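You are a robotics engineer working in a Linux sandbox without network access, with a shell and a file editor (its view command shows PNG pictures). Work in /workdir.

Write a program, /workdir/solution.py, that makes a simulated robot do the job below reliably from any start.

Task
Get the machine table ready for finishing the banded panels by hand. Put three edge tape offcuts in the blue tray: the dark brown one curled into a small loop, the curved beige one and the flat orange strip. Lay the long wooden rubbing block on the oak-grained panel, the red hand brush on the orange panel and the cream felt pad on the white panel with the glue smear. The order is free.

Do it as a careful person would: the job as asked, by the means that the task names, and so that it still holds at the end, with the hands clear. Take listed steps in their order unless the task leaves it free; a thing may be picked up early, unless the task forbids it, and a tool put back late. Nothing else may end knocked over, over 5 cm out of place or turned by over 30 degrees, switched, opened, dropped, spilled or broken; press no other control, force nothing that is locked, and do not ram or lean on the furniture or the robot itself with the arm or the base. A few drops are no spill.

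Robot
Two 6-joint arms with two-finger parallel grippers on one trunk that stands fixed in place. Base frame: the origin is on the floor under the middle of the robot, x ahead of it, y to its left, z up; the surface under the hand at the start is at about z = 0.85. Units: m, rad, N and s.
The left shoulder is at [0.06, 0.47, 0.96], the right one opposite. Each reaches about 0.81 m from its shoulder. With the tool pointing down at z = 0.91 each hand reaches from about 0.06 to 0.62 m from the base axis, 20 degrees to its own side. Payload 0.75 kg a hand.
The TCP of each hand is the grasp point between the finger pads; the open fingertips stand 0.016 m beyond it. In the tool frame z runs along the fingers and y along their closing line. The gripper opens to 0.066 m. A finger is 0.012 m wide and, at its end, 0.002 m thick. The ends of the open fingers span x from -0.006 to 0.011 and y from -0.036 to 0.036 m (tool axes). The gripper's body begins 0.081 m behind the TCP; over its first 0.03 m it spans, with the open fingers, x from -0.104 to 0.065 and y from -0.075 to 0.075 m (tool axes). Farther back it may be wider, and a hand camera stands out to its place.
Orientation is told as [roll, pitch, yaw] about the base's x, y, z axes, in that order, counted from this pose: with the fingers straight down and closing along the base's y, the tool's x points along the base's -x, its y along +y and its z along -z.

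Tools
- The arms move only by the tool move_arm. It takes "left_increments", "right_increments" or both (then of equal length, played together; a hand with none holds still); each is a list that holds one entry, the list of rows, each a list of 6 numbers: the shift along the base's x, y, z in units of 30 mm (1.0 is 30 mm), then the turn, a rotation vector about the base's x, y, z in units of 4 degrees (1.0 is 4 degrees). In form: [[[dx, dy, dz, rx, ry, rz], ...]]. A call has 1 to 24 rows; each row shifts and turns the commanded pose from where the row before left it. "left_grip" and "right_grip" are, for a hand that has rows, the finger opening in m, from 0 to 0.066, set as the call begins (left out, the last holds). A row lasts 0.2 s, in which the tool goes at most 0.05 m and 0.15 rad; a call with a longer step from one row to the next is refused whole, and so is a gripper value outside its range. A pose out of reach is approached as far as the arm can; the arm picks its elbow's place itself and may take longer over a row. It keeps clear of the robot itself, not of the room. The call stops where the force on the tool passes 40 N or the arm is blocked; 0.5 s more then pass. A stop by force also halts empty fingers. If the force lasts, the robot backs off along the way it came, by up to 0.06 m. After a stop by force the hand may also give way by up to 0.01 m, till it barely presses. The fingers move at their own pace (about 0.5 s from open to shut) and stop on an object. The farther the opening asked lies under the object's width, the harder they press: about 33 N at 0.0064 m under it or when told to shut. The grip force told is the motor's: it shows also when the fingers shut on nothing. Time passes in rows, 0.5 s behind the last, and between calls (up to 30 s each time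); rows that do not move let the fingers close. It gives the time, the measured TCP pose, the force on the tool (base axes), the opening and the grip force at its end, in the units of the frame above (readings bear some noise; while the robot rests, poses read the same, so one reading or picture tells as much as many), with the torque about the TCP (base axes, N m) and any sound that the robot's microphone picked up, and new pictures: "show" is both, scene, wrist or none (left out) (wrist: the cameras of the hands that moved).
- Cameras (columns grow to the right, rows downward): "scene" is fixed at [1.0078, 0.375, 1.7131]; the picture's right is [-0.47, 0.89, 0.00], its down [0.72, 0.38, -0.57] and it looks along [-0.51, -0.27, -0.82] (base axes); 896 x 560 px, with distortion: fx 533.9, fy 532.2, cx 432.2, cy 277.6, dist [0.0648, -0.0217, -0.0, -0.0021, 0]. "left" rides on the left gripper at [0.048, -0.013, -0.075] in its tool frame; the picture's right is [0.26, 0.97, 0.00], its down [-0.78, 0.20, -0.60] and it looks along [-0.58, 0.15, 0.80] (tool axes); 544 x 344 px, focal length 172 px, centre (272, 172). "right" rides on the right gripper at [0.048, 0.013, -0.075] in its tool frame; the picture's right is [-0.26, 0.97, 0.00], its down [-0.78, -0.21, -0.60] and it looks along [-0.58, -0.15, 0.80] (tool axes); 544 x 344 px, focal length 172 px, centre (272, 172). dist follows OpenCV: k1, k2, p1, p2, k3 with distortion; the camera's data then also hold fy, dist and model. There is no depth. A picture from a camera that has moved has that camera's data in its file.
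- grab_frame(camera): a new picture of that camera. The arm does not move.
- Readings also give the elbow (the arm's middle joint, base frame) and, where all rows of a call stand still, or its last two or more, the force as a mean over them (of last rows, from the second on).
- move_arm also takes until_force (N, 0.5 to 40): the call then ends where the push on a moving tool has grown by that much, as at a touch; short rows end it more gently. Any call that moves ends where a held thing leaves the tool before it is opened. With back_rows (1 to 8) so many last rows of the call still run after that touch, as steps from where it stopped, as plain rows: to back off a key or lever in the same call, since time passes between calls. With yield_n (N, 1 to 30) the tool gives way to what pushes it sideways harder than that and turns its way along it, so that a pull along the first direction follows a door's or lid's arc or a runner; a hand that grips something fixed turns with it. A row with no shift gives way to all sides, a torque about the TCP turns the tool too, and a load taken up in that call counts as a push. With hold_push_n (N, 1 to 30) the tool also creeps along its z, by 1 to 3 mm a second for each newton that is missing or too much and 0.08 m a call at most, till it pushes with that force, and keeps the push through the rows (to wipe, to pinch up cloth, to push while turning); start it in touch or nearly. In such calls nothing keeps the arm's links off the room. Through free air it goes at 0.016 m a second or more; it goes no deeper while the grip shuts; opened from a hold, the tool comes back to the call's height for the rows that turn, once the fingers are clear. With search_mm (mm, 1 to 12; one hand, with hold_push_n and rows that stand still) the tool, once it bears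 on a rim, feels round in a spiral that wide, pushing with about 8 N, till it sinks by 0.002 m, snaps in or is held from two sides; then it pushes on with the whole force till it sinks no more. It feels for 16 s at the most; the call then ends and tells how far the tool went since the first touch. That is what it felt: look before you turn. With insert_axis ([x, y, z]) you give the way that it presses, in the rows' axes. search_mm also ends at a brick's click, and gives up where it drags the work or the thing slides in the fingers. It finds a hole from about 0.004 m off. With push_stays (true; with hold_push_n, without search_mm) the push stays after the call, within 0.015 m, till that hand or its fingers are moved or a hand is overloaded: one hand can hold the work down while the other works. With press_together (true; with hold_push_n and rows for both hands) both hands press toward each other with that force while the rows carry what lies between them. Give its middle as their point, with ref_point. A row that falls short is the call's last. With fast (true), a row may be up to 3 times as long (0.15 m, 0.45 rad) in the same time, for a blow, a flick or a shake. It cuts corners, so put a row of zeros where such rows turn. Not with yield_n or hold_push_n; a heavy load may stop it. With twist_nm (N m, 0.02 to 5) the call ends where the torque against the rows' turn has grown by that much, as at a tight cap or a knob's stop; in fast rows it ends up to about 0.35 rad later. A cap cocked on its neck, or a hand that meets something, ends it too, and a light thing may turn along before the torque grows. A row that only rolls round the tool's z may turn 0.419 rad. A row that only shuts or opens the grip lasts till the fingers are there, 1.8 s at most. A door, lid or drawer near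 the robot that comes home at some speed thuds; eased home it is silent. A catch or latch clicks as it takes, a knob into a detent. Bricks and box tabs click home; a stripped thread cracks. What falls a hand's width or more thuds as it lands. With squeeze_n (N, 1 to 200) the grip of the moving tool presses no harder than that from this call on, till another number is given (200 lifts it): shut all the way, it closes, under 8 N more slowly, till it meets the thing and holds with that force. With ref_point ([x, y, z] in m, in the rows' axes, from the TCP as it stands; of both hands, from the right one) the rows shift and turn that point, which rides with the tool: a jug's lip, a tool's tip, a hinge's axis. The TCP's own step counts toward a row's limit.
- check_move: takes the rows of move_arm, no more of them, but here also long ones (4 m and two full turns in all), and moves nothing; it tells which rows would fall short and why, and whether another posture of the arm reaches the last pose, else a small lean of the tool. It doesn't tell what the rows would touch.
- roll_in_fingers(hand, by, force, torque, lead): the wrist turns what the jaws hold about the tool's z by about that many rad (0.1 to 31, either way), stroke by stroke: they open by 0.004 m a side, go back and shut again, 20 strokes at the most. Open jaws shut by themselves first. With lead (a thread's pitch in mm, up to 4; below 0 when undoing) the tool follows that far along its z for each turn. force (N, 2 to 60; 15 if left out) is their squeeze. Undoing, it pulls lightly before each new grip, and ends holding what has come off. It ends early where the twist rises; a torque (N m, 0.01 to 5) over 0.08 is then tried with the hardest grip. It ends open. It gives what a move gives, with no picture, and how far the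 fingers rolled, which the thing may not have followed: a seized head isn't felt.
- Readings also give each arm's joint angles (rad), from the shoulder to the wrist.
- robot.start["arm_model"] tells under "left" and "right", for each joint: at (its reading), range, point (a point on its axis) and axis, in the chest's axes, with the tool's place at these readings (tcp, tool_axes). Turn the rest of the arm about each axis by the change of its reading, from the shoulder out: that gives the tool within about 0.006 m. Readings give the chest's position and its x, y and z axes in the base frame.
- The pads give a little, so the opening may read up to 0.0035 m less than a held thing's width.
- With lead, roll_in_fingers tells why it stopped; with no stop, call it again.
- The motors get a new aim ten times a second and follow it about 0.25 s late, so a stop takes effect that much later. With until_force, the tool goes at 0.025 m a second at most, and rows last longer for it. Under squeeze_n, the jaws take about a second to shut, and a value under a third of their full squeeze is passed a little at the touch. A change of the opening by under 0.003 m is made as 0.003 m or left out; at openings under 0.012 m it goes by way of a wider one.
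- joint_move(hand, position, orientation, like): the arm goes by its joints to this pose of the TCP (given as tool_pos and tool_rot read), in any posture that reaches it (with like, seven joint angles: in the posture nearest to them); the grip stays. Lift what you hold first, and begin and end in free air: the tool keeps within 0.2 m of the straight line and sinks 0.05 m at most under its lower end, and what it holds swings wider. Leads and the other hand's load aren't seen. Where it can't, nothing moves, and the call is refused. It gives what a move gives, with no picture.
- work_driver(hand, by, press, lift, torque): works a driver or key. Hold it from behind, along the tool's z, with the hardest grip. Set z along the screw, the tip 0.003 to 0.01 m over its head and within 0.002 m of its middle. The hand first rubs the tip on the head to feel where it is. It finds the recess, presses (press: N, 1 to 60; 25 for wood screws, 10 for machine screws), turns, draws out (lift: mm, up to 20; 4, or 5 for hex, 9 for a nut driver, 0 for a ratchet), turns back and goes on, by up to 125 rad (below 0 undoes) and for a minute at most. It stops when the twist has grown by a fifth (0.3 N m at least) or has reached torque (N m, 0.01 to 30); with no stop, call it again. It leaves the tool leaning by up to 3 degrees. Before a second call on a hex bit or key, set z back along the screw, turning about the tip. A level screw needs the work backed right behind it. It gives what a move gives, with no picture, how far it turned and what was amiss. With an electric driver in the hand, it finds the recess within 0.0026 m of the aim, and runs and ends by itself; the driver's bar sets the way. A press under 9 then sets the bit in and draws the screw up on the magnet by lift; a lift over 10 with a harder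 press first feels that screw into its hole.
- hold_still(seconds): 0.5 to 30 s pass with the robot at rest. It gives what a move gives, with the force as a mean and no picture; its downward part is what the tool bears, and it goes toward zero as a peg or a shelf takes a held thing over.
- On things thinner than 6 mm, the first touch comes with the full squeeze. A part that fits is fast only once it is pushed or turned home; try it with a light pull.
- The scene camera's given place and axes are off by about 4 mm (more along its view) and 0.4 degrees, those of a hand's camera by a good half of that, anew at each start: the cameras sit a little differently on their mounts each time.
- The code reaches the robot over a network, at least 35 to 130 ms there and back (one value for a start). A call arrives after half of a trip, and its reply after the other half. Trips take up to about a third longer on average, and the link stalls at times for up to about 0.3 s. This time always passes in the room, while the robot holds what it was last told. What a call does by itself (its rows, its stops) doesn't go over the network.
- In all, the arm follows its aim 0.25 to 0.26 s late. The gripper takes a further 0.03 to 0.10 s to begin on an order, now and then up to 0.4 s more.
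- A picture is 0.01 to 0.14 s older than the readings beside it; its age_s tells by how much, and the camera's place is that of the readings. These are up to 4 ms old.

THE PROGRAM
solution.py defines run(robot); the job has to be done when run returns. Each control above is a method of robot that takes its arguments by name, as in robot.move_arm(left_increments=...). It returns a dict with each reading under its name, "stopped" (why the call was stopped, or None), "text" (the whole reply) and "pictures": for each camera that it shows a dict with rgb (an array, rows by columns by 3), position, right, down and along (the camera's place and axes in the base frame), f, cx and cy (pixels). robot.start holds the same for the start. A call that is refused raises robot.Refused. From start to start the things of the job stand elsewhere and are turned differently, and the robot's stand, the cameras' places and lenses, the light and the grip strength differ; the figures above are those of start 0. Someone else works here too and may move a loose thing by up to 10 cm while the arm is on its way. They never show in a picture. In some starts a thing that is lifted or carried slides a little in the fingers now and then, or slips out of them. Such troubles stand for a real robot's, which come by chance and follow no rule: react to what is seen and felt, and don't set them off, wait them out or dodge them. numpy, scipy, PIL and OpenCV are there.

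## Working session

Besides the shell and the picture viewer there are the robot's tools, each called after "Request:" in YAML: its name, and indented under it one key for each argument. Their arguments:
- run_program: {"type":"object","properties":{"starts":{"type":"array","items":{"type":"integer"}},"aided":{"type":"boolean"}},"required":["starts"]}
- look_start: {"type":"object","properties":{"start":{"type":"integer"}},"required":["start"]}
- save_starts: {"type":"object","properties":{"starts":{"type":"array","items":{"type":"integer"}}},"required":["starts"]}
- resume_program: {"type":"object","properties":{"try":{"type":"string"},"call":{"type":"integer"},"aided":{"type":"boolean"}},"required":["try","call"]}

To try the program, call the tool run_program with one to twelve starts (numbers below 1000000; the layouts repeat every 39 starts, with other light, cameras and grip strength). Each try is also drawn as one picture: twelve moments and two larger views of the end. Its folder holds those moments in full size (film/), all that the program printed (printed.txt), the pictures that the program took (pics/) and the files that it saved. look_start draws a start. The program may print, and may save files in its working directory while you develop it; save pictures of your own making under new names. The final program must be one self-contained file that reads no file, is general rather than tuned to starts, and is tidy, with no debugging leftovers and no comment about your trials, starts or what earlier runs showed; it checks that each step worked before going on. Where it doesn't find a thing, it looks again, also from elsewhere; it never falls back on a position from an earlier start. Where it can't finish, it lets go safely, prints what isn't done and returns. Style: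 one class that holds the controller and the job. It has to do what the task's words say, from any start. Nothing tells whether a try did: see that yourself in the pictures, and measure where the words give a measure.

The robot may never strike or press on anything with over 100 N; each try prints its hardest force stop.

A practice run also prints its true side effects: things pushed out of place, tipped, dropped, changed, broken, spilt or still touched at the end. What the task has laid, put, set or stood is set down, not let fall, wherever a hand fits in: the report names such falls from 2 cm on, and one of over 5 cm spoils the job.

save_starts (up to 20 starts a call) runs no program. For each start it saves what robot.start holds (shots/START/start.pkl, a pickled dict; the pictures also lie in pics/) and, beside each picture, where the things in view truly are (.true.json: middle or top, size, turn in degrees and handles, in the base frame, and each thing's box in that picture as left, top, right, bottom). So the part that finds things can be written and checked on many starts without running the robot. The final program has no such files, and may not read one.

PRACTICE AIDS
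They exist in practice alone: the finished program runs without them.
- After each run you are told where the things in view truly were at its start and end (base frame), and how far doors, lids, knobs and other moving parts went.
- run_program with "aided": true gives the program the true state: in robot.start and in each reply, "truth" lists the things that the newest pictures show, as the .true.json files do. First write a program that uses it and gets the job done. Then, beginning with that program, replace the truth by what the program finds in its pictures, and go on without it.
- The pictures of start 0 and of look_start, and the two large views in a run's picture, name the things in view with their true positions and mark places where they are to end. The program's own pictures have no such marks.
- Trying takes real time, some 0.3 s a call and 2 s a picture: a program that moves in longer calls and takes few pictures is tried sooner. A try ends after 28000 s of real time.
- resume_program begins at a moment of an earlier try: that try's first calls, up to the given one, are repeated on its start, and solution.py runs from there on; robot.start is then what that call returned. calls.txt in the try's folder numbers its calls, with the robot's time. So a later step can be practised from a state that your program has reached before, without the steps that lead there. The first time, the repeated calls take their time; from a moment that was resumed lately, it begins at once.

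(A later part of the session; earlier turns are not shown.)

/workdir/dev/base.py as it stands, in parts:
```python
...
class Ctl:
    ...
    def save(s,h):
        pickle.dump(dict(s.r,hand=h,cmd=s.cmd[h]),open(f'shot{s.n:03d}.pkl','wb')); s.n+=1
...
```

View /workdir/view/a.png

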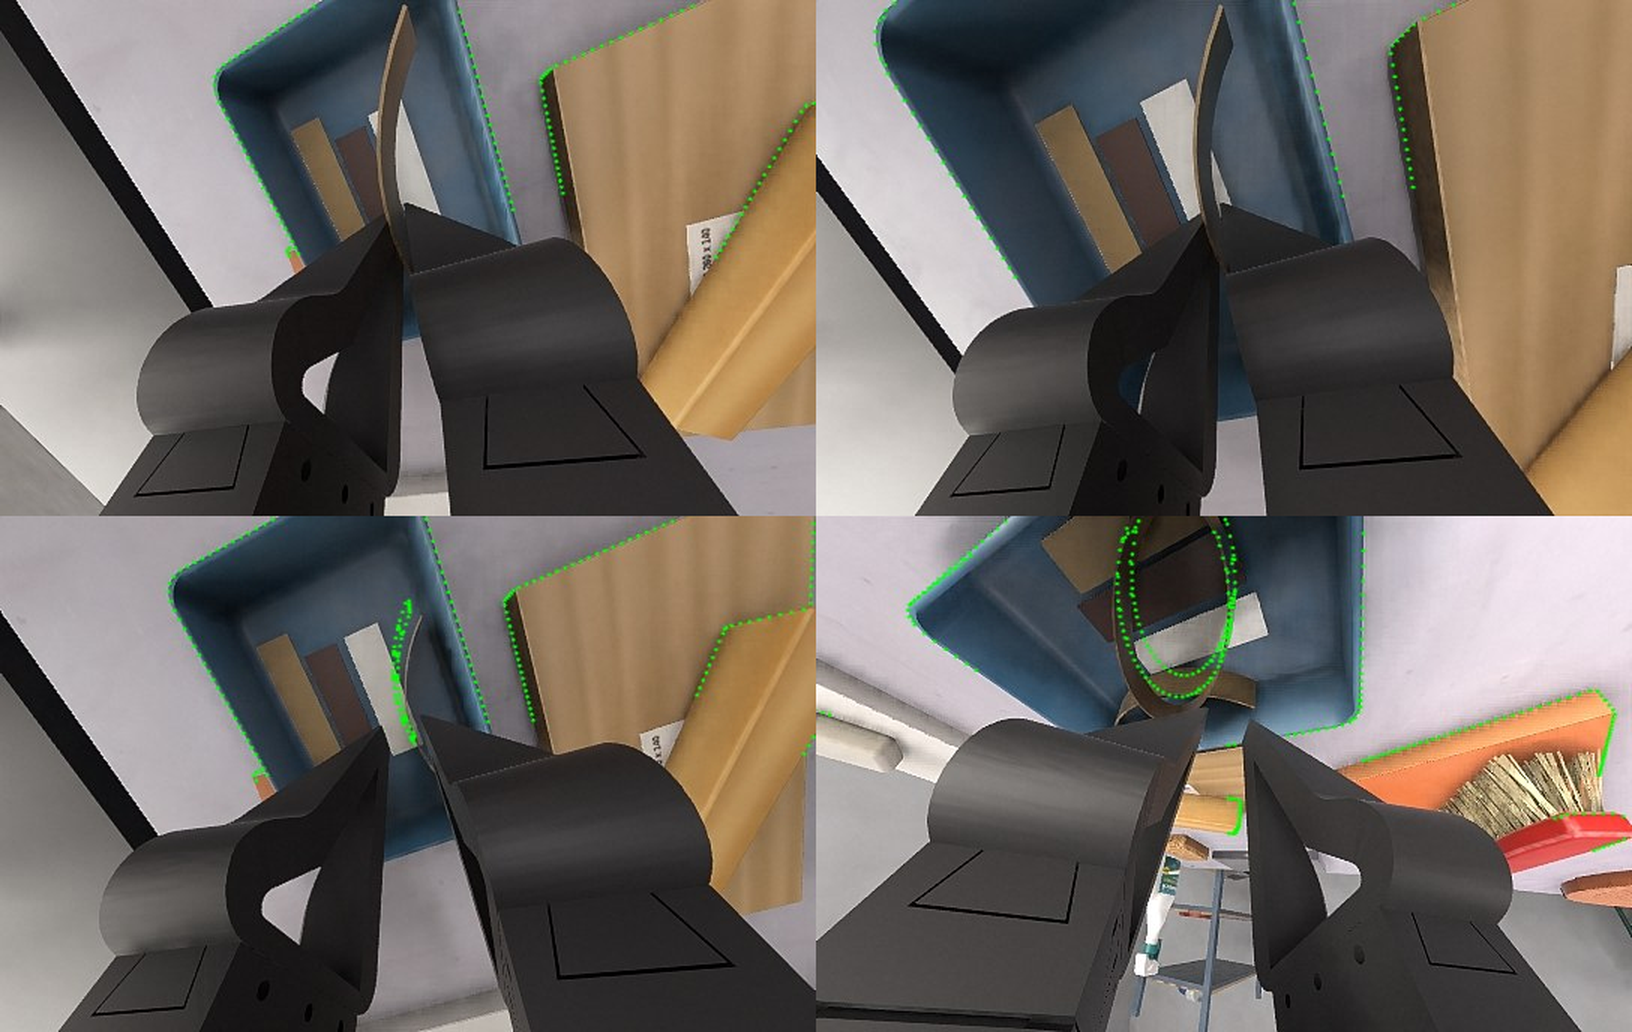

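View /workdir/view/b.png

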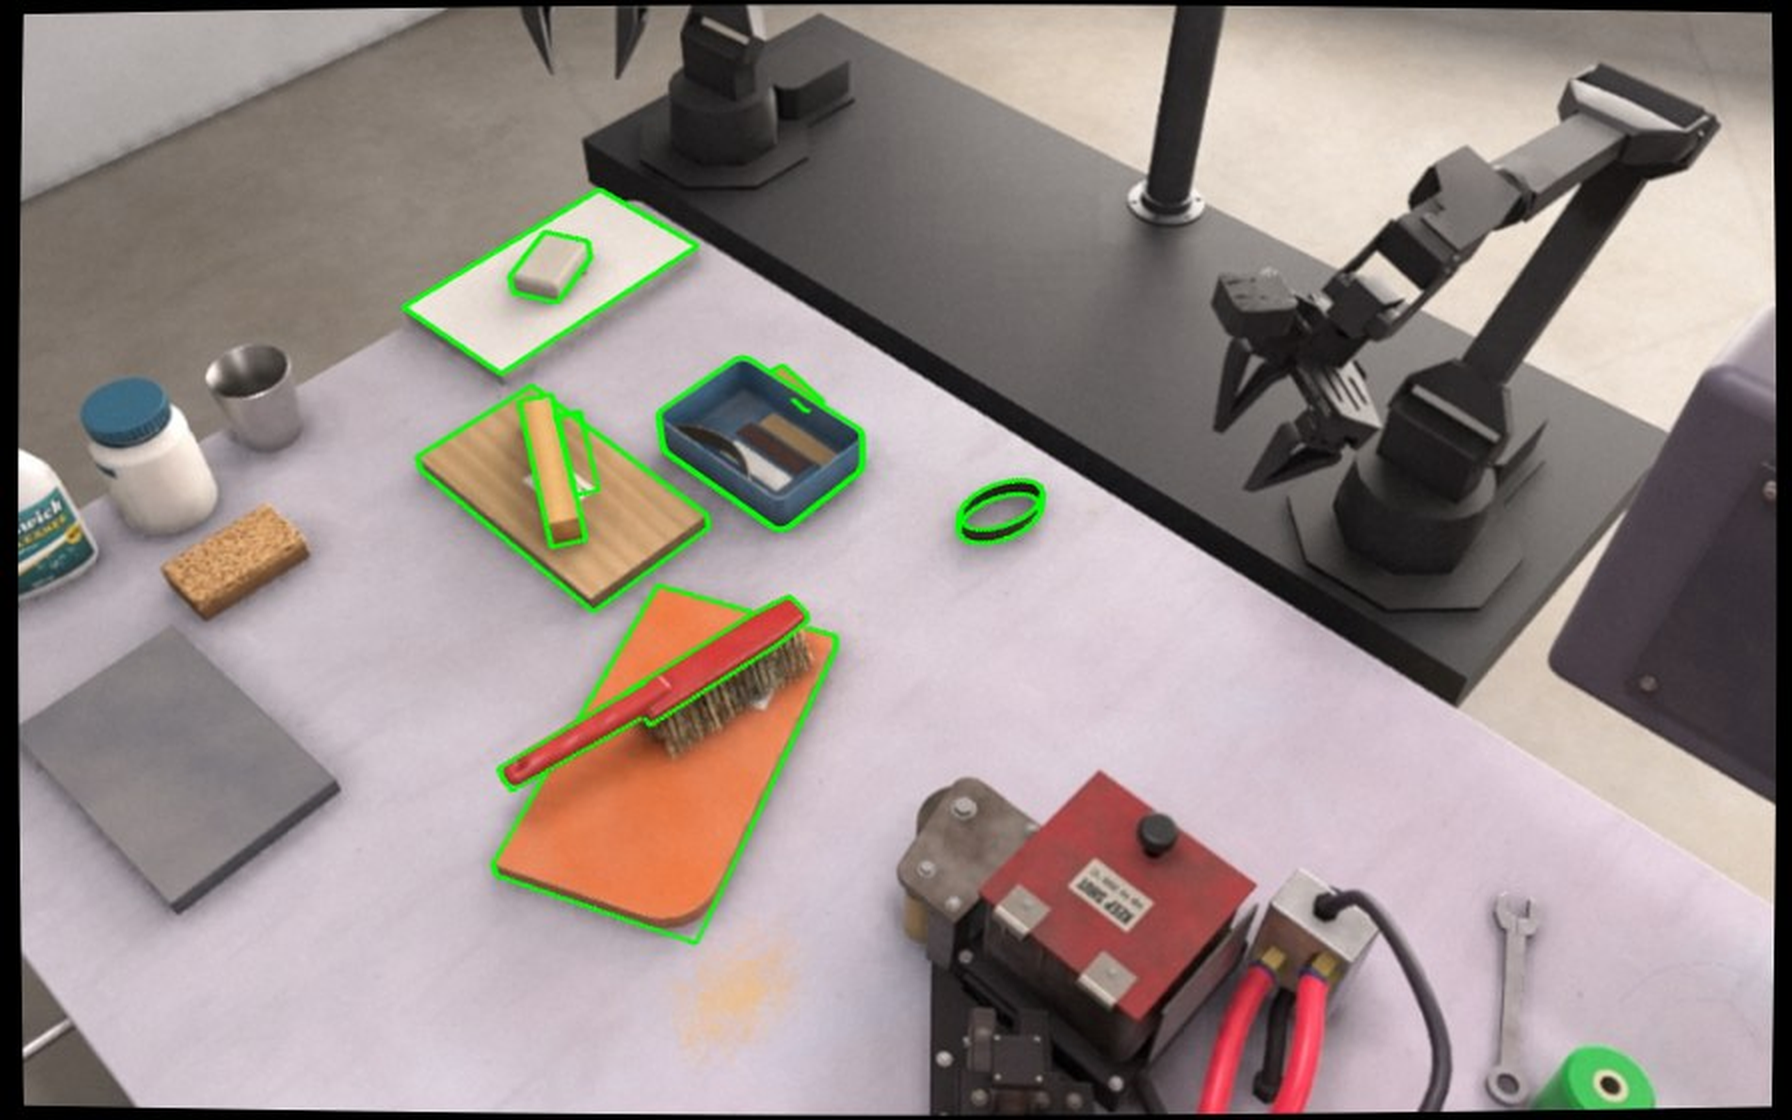

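```bash
cd /workdir; cat runs/019_start56/log.txt | cut -c1-200 | head -150
```

```text
SURVEY
  #0 c6 scene edge 0.2670 0.3 tra:.97/1.0 ora:.90/1.0 oak:.99/1.0 whi:.99/.8 bru:.97/1.0 blo:.97/1.0
  #1 c7 l t18 z1.072 err[-8.2 -1.6 -3.1][-0.2 1.7 0.9] d8.9 ora:.98/1.0 oak:.99/.4 bru:.94/1.0<9> pad:.82/.4 loo:.96/.6 cur:.95/.9
  #2 c8 r t19 z1.076 err[-5.7 -1.7 -0.4][-2.1 -1.0 2.3] d6.0 tra:.96/.3 ora:1.00/.5 oak:.96/.8 whi:.89/.9 blo:.92/1.0 pad:.69/1.0 str:1.00/1.0 loo:.87/.3 cur:.96/1.0
  #3 c9 scene edge 0.2740 0.3 tra:.97/1.0 ora:.90/1.0 oak:.98/1.0 whi:.99/.8 bru:.97/1.0 blo:.98/1.0 pad:.87/1.0 str:1.00/1.0 loo:.96/1.0 cur:.85/1.0
PLAN brush c9 cost 4.7 (2.7) left at [57.6 -0.0] tilt 40 open 0.06 
    find brush near  False 
  #4 c12 l t29 z0.974 err[-0.0 6.2 -2.3][0.7 2.4 0.5] d6.3 tra:.98/.5 bru:.46/.8 blo:.81/.2 pad:.98/.5 loo:.95/.9 cur:.97/.8
    settle x1 miss[-0.7 0.2 0.5][0.1 -0.1 -0.2] F[24.7, -7.8, 1.5]
    find brush near  False 
  #5 c14 l t31 z0.957 err[1.7 7.9 -1.1][0.7 2.7 0.4] d2.7 tra:.98/.5 bru:.37/.8 pad:.64/.3 loo:.92/.9 cur:.94/.6
RECOVER c 14 None the brush is not where it was seen
SURVEY
  #6 c19 scene edge 0.2740 0.3 tra:.98/1.0 ora:.90/1.0 oak:.97/1.0 whi:.99/.8 bru:.97/1.0 blo:.96/1.0 pad:.91/1.0 str:1.00/1.0 loo:.95/1.0 cur:.86/1.0
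  #7 c20 l t42 z1.075 err[0.7 1.3 -2.5][-0.2 1.9 0.7] d6.8 tra:.49/.1 ora:.97/1.0 oak:.97/.4 bru:.95/1.0 pad:.99/.5 loo:.95/.6 cur:.92/1.0
  #8 c21 r t42 z1.076 err[1.2 0.1 -0.1][-2.1 -1.0 2.3] d0.4 tra:.98/.3 ora:.99/.5 oak:.97/.8 whi:.88/.9 blo:.92/1.0 pad:.65/1.0 str:.99/1.0 loo:.93/.3 cur:.96/1.0
  #9 c22 scene edge 0.2740 0.3 tra:.97/1.0 ora:.90/1.0 oak:.99/1.0 whi:.99/.8 bru:.98/1.0 blo:.99/1.0 pad:.85/1.0 str:1.00/1.0 loo:.95/1.0 cur:.86/1.0
PLAN brush c22 cost 4.7 (2.7) left at [57.6 -0.0] tilt 40 open 0.06 
    find brush near  False 
  #10 c25 l t52 z0.973 err[0.8 6.3 -1.8][0.8 2.5 0.4] d5.1 tra:.96/.5 bru:.45/.8 blo:.88/.2 pad:.99/.5 loo:.95/.9 cur:.96/.9
    settle x1 miss[0.5 0.4 1.6][0.1 -0.4 0.1] F[25.0, -6.4, 0.4]
    find brush near  False 
  #11 c27 l t54 z0.957 err[2.6 8.5 -1.3][0.6 2.8 0.2] d2.9 tra:.98/.5 bru:.38/.8 pad:.41/.3 loo:.90/.9 cur:.95/.6
RECOVER c 27 None the brush is not where it was seen
SURVEY
  #12 c32 scene edge 0.2740 0.3 tra:.99/1.0 ora:.90/1.0 oak:.98/1.0 whi:.99/.8 bru:.97/1.0 blo:.98/1.0 pad:.87/1.0 str:1.00/1.0 loo:.95/1.0 cur:.86/1.0
  #13 c33 l t65 z1.074 err[1.0 2.1 -3.0][-0.3 1.9 0.8] d6.8 tra:.41/.1 ora:.97/1.0 oak:.97/.3 bru:.93/1.0 pad:.91/.5 loo:.97/.6 cur:.97/1.0
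  #14 c34 r t66 z1.076 err[1.3 -0.2 -0.1][-2.1 -1.0 2.3] d0.3 tra:.96/.3 ora:.99/.5 oak:.97/.8 whi:.88/.9 blo:.92/1.0 pad:.64/1.0 str:1.00/1.0 loo:.90/.3 cur:.96/1.0
  #15 c35 scene edge 0.2740 0.3 tra:.98/1.0 ora:.90/1.0 oak:.97/1.0 whi:.99/.8 bru:.98/1.0 blo:.98/1.0 pad:.89/1.0 str:1.00/1.0 loo:.95/1.0 cur:.86/1.0
PLAN brush c35 cost 4.7 (2.7) left at [57.6 -0.0] tilt 40 open 0.06 
    find brush near  False 
  #16 c38 l t75 z0.974 err[1.1 7.1 -2.1][0.7 2.5 0.5] d5.0 tra:.98/.5 bru:.47/.8 blo:.86/.2 pad:.85/.5 loo:.94/.9 cur:.96/.8
    settle x1 miss[0.7 0.5 0.4][-0.1 -0.0 0.3] F[25.3, -6.6, 1.3]
    find brush near  False 
  #17 c40 l t78 z0.957 err[2.7 9.0 -0.7][0.7 2.7 0.2] d2.9 tra:.99/.5 bru:.35/.8 pad:.42/.3 loo:.91/.9 cur:.93/.6
RECOVER c 40 None the brush is not where it was seen
SURVEY
  #18 c45 scene edge 0.2740 0.3 tra:.98/1.0 ora:.90/1.0 oak:.99/1.0 whi:.99/.8 bru:.97/1.0 blo:.97/1.0 pad:.87/1.0 str:1.00/1.0 loo:.95/1.0 cur:.86/1.0
  #19 c46 l t88 z1.074 err[1.3 2.3 -2.9][-0.3 1.9 0.7] d7.2 ora:.96/1.0 oak:.99/.4 bru:.94/1.0 pad:.97/.5 loo:.98/.6 cur:.96/1.0
  #20 c47 r t89 z1.076 err[1.0 0.2 -0.5][-2.1 -1.0 2.2] d0.6 tra:.96/.3 ora:1.00/.5 oak:.97/.8 whi:.86/.9 blo:.93/1.0 pad:.67/1.0 str:1.00/1.0 loo:.89/.3 cur:.99/1.0
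  #21 c48 scene edge 0.2740 0.3 tra:.97/1.0 ora:.90/1.0 oak:.98/1.0 whi:.99/.8 bru:.97/1.0 blo:.99/1.0 pad:.90/1.0 str:1.00/1.0 loo:.94/1.0 cur:.85/1.0
PLAN brush c48 cost 4.7 (2.7) left at [57.6 -0.0] tilt 40 open 0.06 
    find brush near  False 
  #22 c51 l t99 z0.973 err[1.3 7.0 -2.4][0.7 2.6 0.4] d4.8 tra:.98/.5 bru:.47/.8 blo:.75/.2 pad:.85/.5 loo:.96/.9 cur:.96/.8
    settle x1 miss[-0.7 0.6 1.1][0.3 -0.1 0.1] F[25.2, -8.0, 0.8]
    find brush near  False 
  #23 c53 l t101 z0.957 err[2.7 8.3 -1.0][0.6 2.9 0.2] d2.3 tra:.98/.5 bru:.41/.8 pad:.37/.3 loo:.90/.8 cur:.93/.6
    settle x2 miss[-1.8 0.2 -0.7][-0.2 0.2 -0.0] F[-21.5, 5.5, -0.4]
    closed 0.0355 33.1
  #24 c59 l t109 z0.939 err[3.1 8.6 -1.0][0.7 2.5 0.1] d0.5 w0.0355 tra:.96/.3 bru:.24/.8 cur:.96/.4
      load true tilt 0 z [0.881, 0.959] | mine tilt 0 z 0.881 0.956
LAY brush c 59
    force [30.1, -12.9, -0.8] c 61 span 0.557
    force [28.6, -12.4, -2.4] c 62 span 0.556
  #25 c62 l t116 z0.953 err[2.4 3.9 -4.1][-0.1 2.1 0.7] d5.7 dgrip[-4.1 -1.1 4.2][0.4 0.1 0.4] w0.0355 ora:.96/.3 oak:.95/.3 bru:.92/.8
      load true tilt 1 z [0.886, 0.968] | mine tilt 1 z 0.891 0.965
    force [-27.0, 11.6, -6.9] c 65 span 0.556
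    settle x4 miss[0.4 -0.4 2.1][-0.2 -0.3 0.1] F[6.4, -3.5, 4.9]
  #26 c67 l t120 z0.947 err[1.9 3.6 -3.8][-0.1 1.9 0.7] d0.7 w0.0355 ora:.99/.2 oak:.95/.3 bru:.90/.8
      load true tilt 1 z [0.883, 0.961] | mine tilt 1 z 0.885 0.962
    settle x4 miss[0.9 -0.6 3.3][-0.1 -0.4 -0.2] F[8.1, -1.4, 11.8]
  #27 c75 l t131 z1.051 err[0.2 4.3 -3.9][-0.1 1.6 1.0] d1.9 ora:.91/.5 oak:1.00/.5 whi:.98/.3 bru:.99/.7
  #28 c76 scene edge 0.2750 0.3 tra:.98/1.0 ora:.90/.9 oak:.97/1.0 whi:.99/.8 bru:.96/1.0 blo:.98/1.0 pad:.86/1.0 str:1.00/1.0 loo:.95/1.0 cur:.86/1.0
PLAN block c76 cost 4.2 (1.5) right at [-46.9 0.0] tilt 35 open 0.058 
  #29 c81 r t145 z0.978 err[-0.2 2.4 1.4][-1.9 -1.2 3.2] d3.1 tra:.95/.5 ora:.53/.1 oak:.98/.5 whi:.99/.6 blo:.91/.7 str:1.00/1.0
    settle x2 miss[0.5 -0.4 -0.5][-0.2 -0.2 -0.4] F[-10.2, -9.2, 0.0]
  #30 c84 r t148 z0.911 err[0.6 3.4 -0.1][-1.9 -1.3 3.3] d1.9 tra:.92/.3 oak:.99/.5 whi:1.00/.1 blo:.85/1.0 str:1.00/.6
    settle x1 miss[-0.4 0.9 0.9][0.2 -0.1 0.2] F[1.7, 1.8, 6.2]
    closed 0.0313 32.7
  #31 c89 r t154 z0.905 err[0.1 2.8 0.1][-1.7 -1.5 3.2] d0.8 dgrip[-0.0 -0.1 0.2][-0.0 0.7 1.0] w0.0313 tra:.91/.3 blo:.94/.8 str:.99/.7
      load true tilt 1 z [0.88, 0.915] | mine tilt 1 z 0.880 0.916
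LAY block c 89
  #32 c92 r t160 z0.933 err[0.3 3.5 -0.9][-1.7 -1.7 2.7] d1.2 dgrip[-1.1 0.4 0.8][-0.3 -2.5 0.0] w0.0313 tra:.71/.3 oak:.97/.5 blo:.97/.8
      load true tilt 3 z [0.902, 0.942] | mine tilt 2 z 0.903 0.942
    settle x3 miss[-0.1 0.2 -0.6][0.2 0.2 0.2] F[22.5, 6.0, -5.3]
  #33 c96 r t164 z0.908 err[0.0 3.8 -1.8][-1.8 -1.8 2.8] d1.0 w0.0313 tra:.61/.2 oak:.99/.5 blo:.96/.8
      load true tilt 0 z [0.883, 0.915] | mine tilt 0 z 0.883 0.915
    settle x3 miss[0.8 -0.5 1.3][0.0 -0.3 0.0] F[-22.7, -6.8, -0.8]
    force [31.0, 9.2, 2.9] c 102 span 0.564
    force [30.0, 8.1, 2.1] c 103 span 0.564
  #34 c103 r t171 z0.974 err[0.8 4.2 -0.6][-2.0 -1.2 2.3] d1.4 tra:.98/.2 ora:.89/.2 oak:.98/.6 blo:.98/.8
    find strip near  False 
  #35 c104 scene edge 0.2750 0.3 tra:.59/1.0 ora:.89/.9 oak:.95/1.0 whi:.99/.8 bru:.96/1.0 blo:.95/1.0 pad:.58/1.0 str:.08/1.0 loo:.94/1.0 cur:.87/1.0
PLAN pad c104 cost 0.9 (0.4) right at [1.9 0.0] tilt 10 open 0.066 
  #36 c107 r t178 z0.980 err[-0.4 2.6 0.5][-0.8 -1.1 2.6] d2.2 tra:.92/.7 oak:.99/.2 blo:.92/.3 pad:.87/1.0 str:1.00/1.0 loo:.95/1.0 cur:.98/1.0
    settle x1 miss[0.8 -1.1 0.7][-0.1 -0.0 0.1] F[2.2, 0.2, 6.1]
  #37 c109 r t181 z0.908 err[-1.8 1.7 0.6][-0.5 -0.9 2.4] d1.7 tra:.95/.3 ora:.35/.2 pad:.82/1.0 str:1.00/1.0 loo:1.00/1.0 cur:1.00/1.0
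    settle x1 miss[-1.2 -0.3 0.2][0.2 0.1 0.1] F[2.5, -0.3, 5.5]
    closed 0.0443 8.4
  #38 c113 r t188 z0.901 err[-1.6 1.6 0.2][-0.4 -1.0 2.4] d0.5 w0.0432 pad:.73/.7 str:1.00/1.0 loo:1.00/1.0 cur:.98/1.0
      load true tilt 0 z [0.88, 0.905] | mine tilt 0 z 0.879 0.905
LAY pad c 113
  #39 c116 r t194 z0.938 err[0.0 1.5 -0.7][-1.4 -0.6 2.7] d1.9 w0.0432 oak:.99/.1 whi:.93/.3 pad:.61/.8
      load true tilt 0 z [0.913, 0.938] | mine tilt 1 z 0.916 0.942
    settle x1 miss[-0.0 0.7 -0.4][-0.2 -0.1 0.2] F[2.3, 0.7, 6.2]
  #40 c118 r t196 z0.903 err[0.6 1.6 -0.9][-1.3 -0.6 2.9] d0.6 w0.0432 oak:1.00/.2 whi:.94/.3 pad:.65/.8
      load true tilt 1 z [0.878, 0.904] | mine tilt 0 z 0.882 0.907
    settle x3 miss[0.8 -0.1 3.6][0.1 -0.2 0.0] F[1.4, 0.6, 14.2]
  #41 c125 r t204 z0.956 err[0.5 1.5 -0.8][-1.5 -0.6 2.8] d0.2 oak:.97/.3 whi:.97/.6 blo:.65/.4 pad:.59/1.0 str:1.00/.2
  #42 c126 scene edge 0.2750 0.3 tra:.96/1.0 ora:.89/.9 oak:.99/1.0 whi:.81/.8 bru:.95/1.0 blo:.94/1.0 pad:.56/1.0 str:1.00/1.0 loo:.96/1.0 cur:.88/1.0
PLAN strip c126 cost 8.2 (3.6) right at [-18.6 0.0] tilt 40 open 0.034 [('[346.4 -260.5]', -180), ('[289.1 -249.9]', -180)]
PLAN curve c126 cost 3.0 (1.1) right at [41.1 0.2] tilt -20 open 0.022 
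  #43 c130 r t216 z0.969 err[0.8 2.8 -0.3][-0.6 -1.5 3.3] d1.4 tra:.99/.4 cur:.92/1.0
    settle x2 miss[-1.8 -0.4 -0.3][-0.1 0.1 0.4] F[-15.6, -14.7, -1.1]
  #44 c133 r t220 z0.902 err[-1.1 2.2 0.5][-0.4 -2.4 3.5] d2.1 tra:.97/.3 cur:.95/1.0
    settle x1 miss[0.5 -1.1 1.1][0.0 -0.1 -0.5] F[2.4, 2.6, 6.4]
    closed 0.0018 32.8
  #45 c138 r t225 z0.902 err[-1.8 2.2 2.2][-0.2 -2.2 3.1] d1.8 dgrip[-1.2 -0.5 1.1][0.6 0.1 -4.1] w0.0016 tra:.96/.3 cur:.91/.7
      load true tilt 1 z [0.88, 0.904] | mine tilt 0 z 0.882 0.904
LAY curve c 138
  #46 c141 r t230 z0.951 err[-0.2 3.7 -0.5][-1.0 -1.9 2.8] d3.4 w0.0016 tra:.96/.4 oak:1.00/.2 blo:.92/.3 loo:.97/.3 cur:.91/.8
      load true tilt 2 z [0.93, 0.955] | mine tilt 1 z 0.929 0.952
    settle x2 miss[-0.4 0.1 -0.6][0.1 0.2 0.3] F[1.6, 2.0, 5.1]
  #47 c144 r t233 z0.899 err[-0.6 5.8 -0.5][-1.2 -2.0 2.8] d2.2 dgrip[2.4 -2.6 3.8][2.5 -0.3 -3.0] w0.0016 tra:.96/.3 oak:.93/.2 cur:.92/.7
      load true tilt 4 z [0.875, 0.905] | mine tilt 3 z 0.874 0.897
    settle x3 miss[-0.4 -0.1 0.4][-0.0 0.1 -0.1] F[-2.0, -2.0, -7.6]
  #48 c150 r t240 z0.955 err[0.1 4.9 -0.1][-1.6 -1.6 2.9] d1.2 tra:.96/.5 oak:1.00/.2 blo:.90/.2 loo:.99/.4 cur:.69/.8
  #49 c151 scene edge 0.2750 0.3 tra:.88/1.0 ora:.89/.9 oak:.99/1.0 whi:.99/.8 bru:.95/1.0 blo:.96/1.0 pad:.73/1.0 str:1.00/1.0 loo:.96/1.0 cur:.63/.9
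PLAN strip c151 cost 8.2 (3.7) right at [-18.6 0.0] tilt 40 open 0.034 [('[346.4 -260.5]', -180), ('[289.1 -249.9]', -180)]
PLAN loop c151 cost 4.7 (1.1) left at [15.6 23.2] tilt 35 open 0.022 
  #50 c158 l t262 z0.979 err[4.9 8.4 -2.4][0.9 0.6 1.6] d6.4 tra:.96/.5 ora:.94/.3 oak:.87/.2 loo:.97/.6
    settle x2 miss[1.0 0.6 -1.0][0.1 -0.2 0.1] F[-4.1, 2.9, 4.1]
  #51 c161 l t266 z0.898 err[5.9 8.6 -1.5][1.1 0.5 1.7] d1.3 tra:.89/.3 oak:.32/.2 loo:.94/.9
    settle x1 miss[-0.9 -0.6 1.2][-0.1 0.1 -0.0] F[0.6, -3.3, 5.9]
    closed 0.0027 33.3
  #52 c165 l t271 z0.900 err[5.9 8.6 -1.5][1.1 0.5 1.7] d0.0 dgrip[-1.1 -1.6 0.9][0.1 -0.1 -1.3] w0.0027 loo:.89/.5
      load true tilt 0 z [0.877, 0.896] | mine tilt 0 z 0.878 0.896
LAY loop c 165
    force [-23.4, 21.2, -5.0] c 166 span 0.578
    force [26.6, -23.7, 2.4] c 167 span 0.576
    force [25.5, -23.1, 1.6] c 168 span 0.576
  #53 c168 l t278 z0.943 err[1.3 7.2 -2.4][0.8 2.0 1.2] d4.9 dgrip[-0.9 -0.5 2.7][-0.0 0.8 0.0] w0.0027 tra:.85/.4 oak:.63/.2 loo:.88/.5 cur:.87/.9
      load true tilt 5 z [0.91, 0.937] | mine tilt 3 z 0.914 0.936
    force [22.3, -21.8, -0.6] c 169 span 0.557
    settle x4 miss[1.2 1.2 1.5][-0.3 -0.2 -0.1] F[6.0, -5.3, 6.4]
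  #54 c173 l t283 z0.900 err[1.0 6.7 -4.5][1.7 4.0 0.6] d2.1 w0.0027 tra:.75/.4 loo:.72/.5 cur:.84/.6
      load true tilt 3 z [0.873, 0.896] | mine tilt 2 z 0.873 0.894
    settle x3 miss[0.3 0.2 -0.7][0.3 0.0 0.2] F[17.0, -13.6, -4.5]
  #55 c179 l t290 z0.951 err[1.9 7.4 -3.1][0.9 2.0 1.1] d1.7 tra:.97/.4 oak:.70/.3 loo:.67/.8 cur:.91/1.0
  #56 c180 scene edge 0.2750 0.3 tra:.95/1.0 ora:.89/.9 oak:.98/1.0 whi:.99/.8 bru:.95/1.0 blo:.94/1.0 pad:.67/1.0 str:1.00/1.0 loo:.60/.9 cur:.65/1.0
PLAN strip c180 cost 8.2 (3.7) right at [-18.6 0.0] tilt 40 open 0.034 [('[346.4 -260.5]', -180), ('[289.1 -249.9]', -180)]
  #57 c186 r t307 z0.974 err[0.9 5.4 1.8][-2.1 -1.1 2.8] d2.1 tra:.91/.4 ora:.95/.2 oak:.97/.5 whi:.99/.5 blo:.97/.9 pad:.76/.6 str:1.00/.7 loo:.87/.7 cur:.98/.3
    settle x2 miss[-0.5 -1.0 -0.5][-0.2 0.1 -0.3] F[-9.6, -11.0, 3.4]
  #58 c189 r t311 z0.880 err[-1.5 3.9 0.8][-1.8 -1.4 3.2] d3.0 tra:.88/.2 blo:.97/.7 str:1.00/1.0
    settle x1 miss[0.7 1.0 1.6][0.2 -0.4 0.2] F[-0.5, 1.0, 6.8]
    closed 0.0218 4.6
  #59 c195 r t325 z0.871 err[-1.5 3.9 0.8][-1.8 -1.4 3.2] d0.0 w0.0218 str:.32/.6
      load true tilt 1 z [0.85, 0.852] | mine tilt 4 z 0.850 0.855
      overhang -49.6
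RECOVER c 198 None the strip did not come along
```

```bash
cd /workdir; cat runs/019_start56/log.txt | cut -c1-200 | tail -n +151; python3 -c "
from PIL import Image
ims=[Image.open(f'runs/019_start56/fit{k:03d}.jpg') for k in (4,5,58,59)]
W=Image.new('RGB',(1088*1,688))
for i,im in enumerate(ims): W.paste(im,((i%2)*544,(i//2)*344))
W=W.resize((1632,1032),Image.LANCZOS); W.save('view/a.png')
"
```

```text
SURVEY
  #60 c203 scene edge 0.2750 0.3 tra:.97/1.0 ora:.89/.9 oak:.98/1.0 whi:.99/.8 bru:.93/1.0 blo:.93/1.0 pad:.68/1.0 str:1.00/1.0 loo:.63/.9 cur:.62/1.0
  #61 c204 l t340 z1.072 err[-0.8 3.7 -1.2][-0.4 2.0 0.6] d4.9 ora:.98/.9 oak:.98/.3 bru:.99/1.0 blo:.97/.3
  #62 c205 r t341 z1.076 err[7.7 -0.5 0.9][-2.5 -0.8 2.9] d10.2 tra:.59/.4 ora:.95/.4 oak:.97/.8 whi:.93/.8 bru:.96/.4 blo:.93/1.0 pad:.68/.8<10> str:1.00/1.0
  #63 c206 scene edge 0.2750 0.3 tra:.96/1.0 ora:.89/.9 oak:.98/1.0 whi:.99/.8 bru:.93/1.0 blo:.95/1.0 pad:.63/1.0 str:1.00/1.0 loo:.67/.9 cur:.64/1.0
PLAN strip c206 cost 0.2 (0.0) right at [-19.3 0.0] tilt -0 open 0.04 [('[341.2 -268.6]', -180), ('[289.2 -264.9]', -180)]
  #64 c209 r t349 z0.974 err[3.0 1.7 0.8][-1.0 -0.7 3.1] d5.3 oak:.99/.3 whi:.98/.4 blo:.98/.2 pad:.23/.3 str:1.00/1.0
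    settle x2 miss[-0.7 1.3 -1.0][0.1 -0.3 0.2] F[-8.8, -6.8, 2.1]
  #65 c212 r t353 z0.881 err[1.9 2.1 -0.4][-0.8 -0.8 3.4] d1.7 oak:1.00/.3 whi:.96/.5 blo:.99/.2 pad:.57/.2 str:1.00/1.0
    settle x1 miss[-0.5 0.7 0.4][0.3 0.0 -0.1] F[1.7, 2.0, 5.8]
    closed 0.0256 0.2
RECOVER c 215 stopped in row 1 (right hand): the force on the tool passed its limit at 40 N (the readings are from after the stop); the commanded pose is now the measured one stopped in row 1 (right h
SURVEY
  #66 c220 scene edge 0.2750 0.3 tra:.95/1.0 ora:.90/.9 oak:.98/1.0 whi:.99/.8 bru:.93/1.0 blo:.94/1.0 pad:.67/1.0 str:1.00/1.0 loo:.64/.9 cur:.66/1.0
  #67 c221 l t366 z1.072 err[-2.0 3.2 -0.6][-0.4 2.0 0.7] d1.4 ora:.98/.9 oak:.99/.3 bru:.99/1.0 blo:.96/.3
    find pad near  False 
  #68 c222 r t367 z1.077 err[4.5 -0.8 0.3][-2.2 -0.9 2.6] d3.9 tra:.94/.3 ora:.97/.4 oak:.98/.8 whi:.80/.9 bru:.93/.4 blo:.94/1.0 pad:.51/.8 str:1.00/1.0
  #69 c223 scene edge 0.2750 0.3 tra:.94/1.0 ora:.89/.9 oak:.99/1.0 whi:.99/.8 bru:.95/1.0 blo:.95/1.0 pad:.66/1.0 str:1.00/1.0 loo:.64/.9 cur:.63/1.0
PLAN strip c223 cost 0.6 (0.4) right at [-22.4 0.0] tilt -25 open 0.04 [('[341.1 -269.7]', -180), ('[289.2 -264.9]', -180)]
  #70 c226 r t376 z0.972 err[5.7 2.7 -1.4][-1.9 -0.4 3.2] d4.1 whi:.98/.2 pad:.47/.2 str:1.00/1.0
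    settle x2 miss[0.4 -0.1 -1.4][-0.0 -0.0 -0.0] F[-15.0, -6.9, 0.3]
  #71 c229 r t380 z0.878 err[5.2 0.9 -1.7][-2.1 -0.3 3.2] d1.9 str:1.00/1.0
    settle x1 miss[-0.6 0.1 0.2][-0.2 -0.3 0.2] F[3.8, 1.4, 5.3]
    closed 0.0218 6.5
  #72 c234 r t386 z0.865 err[2.2 0.9 -1.8][-2.1 -0.3 3.2] d3.0 dgrip[-2.1 -0.0 0.2][-0.1 0.9 0.9] w0.0218 str:.98/.7
      load true tilt 1 z [0.85, 0.851] | mine tilt 1 z 0.849 0.852
      overhang -25.8
  #73 c236 r t388 z0.865 err[2.2 0.9 -1.7][-2.1 -0.3 3.2] d0.0 w0.0218 str:.98/.7
      load true tilt 1 z [0.85, 0.851] | mine tilt 2 z 0.849 0.852
      overhang -3.1
  #74 c238 r t390 z0.865 err[2.2 0.9 -2.0][-2.1 -0.3 3.2] d0.0 w0.0216 str:.99/.7
      load true tilt 1 z [0.848, 0.852] | mine tilt 1 z 0.849 0.852
      overhang 21.5
  #75 c242 r t395 z0.913 err[2.6 1.8 -0.7][-1.9 -0.3 3.2] d1.6 str:1.00/1.0
  #76 c243 scene edge 0.2750 0.3 tra:.96/1.0 ora:.90/.9 oak:.97/1.0 whi:.99/.8 bru:.95/1.0 blo:.94/1.0 pad:.65/1.0 str:.71/1.0 loo:.60/.9 cur:.70/.9
PLAN strip c243 cost 10.4 (0.2) right at [26.6 0.0] tilt 20 open 0.04 
    find pad near  False 
  #77 c246 r t402 z0.978 err[4.1 2.4 0.4][-1.2 -1.2 3.0] d2.0 oak:.99/.3 whi:.99/.5 blo:.98/.4 pad:.27/.5 str:1.00/1.0
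    settle x3 miss[0.5 1.1 0.6][0.1 0.3 -0.2] F[2.4, 0.8, -8.5]
  #78 c250 r t407 z0.884 err[3.9 3.4 0.4][-1.2 -0.9 3.4] d1.1 oak:.92/.3 whi:.92/.5 blo:.97/.4 pad:.95/.5 str:1.00/1.0
    settle x1 miss[-0.5 -0.4 -1.2][-0.2 -0.1 0.4] F[1.0, 1.0, 6.9]
    closed 0.0214 12.2
  #79 c254 r t412 z0.890 err[3.8 3.3 0.1][-1.2 -0.8 3.3] d0.3 dgrip[-0.7 -0.5 -0.6][-0.5 14.7 1.3] w0.0214 whi:.93/.5 str:.99/.4
      load true tilt 18 z [0.864, 0.882] | mine tilt 15 z 0.866 0.885
LAY strip c 254
    force [27.2, 14.1, -0.4] c 257 span 0.569
  #80 c258 r t421 z0.933 err[-0.3 4.4 -1.4][-0.9 -1.7 2.5] d4.5 dgrip[-1.2 -0.2 0.1][-0.1 0.8 0.4] w0.0214 tra:.88/.3 ora:.99/.1 oak:.99/.5 bru:1.00/.2 str:.99/.4 loo:.69/.6 cur:.62/.9
      load true tilt 9 z [0.917, 0.927] | mine tilt 5 z 0.919 0.926
    settle x2 miss[-0.3 0.1 -0.1][0.0 0.1 0.1] F[-23.7, -12.5, -1.0]
  #81 c261 r t424 z0.901 err[-0.8 3.3 -2.1][-0.7 -1.8 2.6] d1.4 w0.0214 tra:.92/.4 ora:.89/.1 oak:.98/.1 bru:.98/.2 str:.97/.4 cur:.72/.6
      load true tilt 8 z [0.886, 0.896] | mine tilt 4 z 0.888 0.894
    settle x1 miss[0.3 0.1 1.8][0.3 -0.2 -0.1] F[5.6, 1.5, 5.3]
    force [28.6, 15.8, 0.1] c 265 span 0.574
    force [27.4, 14.9, 1.9] c 266 span 0.574
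  #82 c266 r t430 z0.934 err[-0.8 3.8 -1.7][-1.0 -1.8 2.6] d0.7 tra:.93/.5 ora:.96/.2 oak:.99/.4 bru:1.00/.3 str:.72/.8<25> loo:.68/.8 cur:.65/.9
SURVEY
    find loop near  False 
  #83 c270 scene edge 0.2750 0.3 tra:.94/1.0 ora:.89/.9 oak:.98/1.0 whi:.99/.8 bru:.95/1.0 blo:.95/1.0 pad:.66/1.0 str:.56/.6 loo:.52/.9 cur:.68/.9
  #84 c271 l t440 z1.072 err[-2.3 3.0 -0.1][-0.3 2.0 0.8] d0.6 ora:.97/.9 oak:.99/.3 bru:.98/1.0 blo:.96/.3
  #85 c272 r t440 z1.074 err[7.3 -0.5 -0.5][-2.4 -1.0 3.0] d9.3 tra:.98/.2 ora:.97/.4 oak:.94/.8 whi:.90/.8 bru:.96/.4 blo:.97/1.0 pad:.60/.7<10>
real time 644 cpu 53
```

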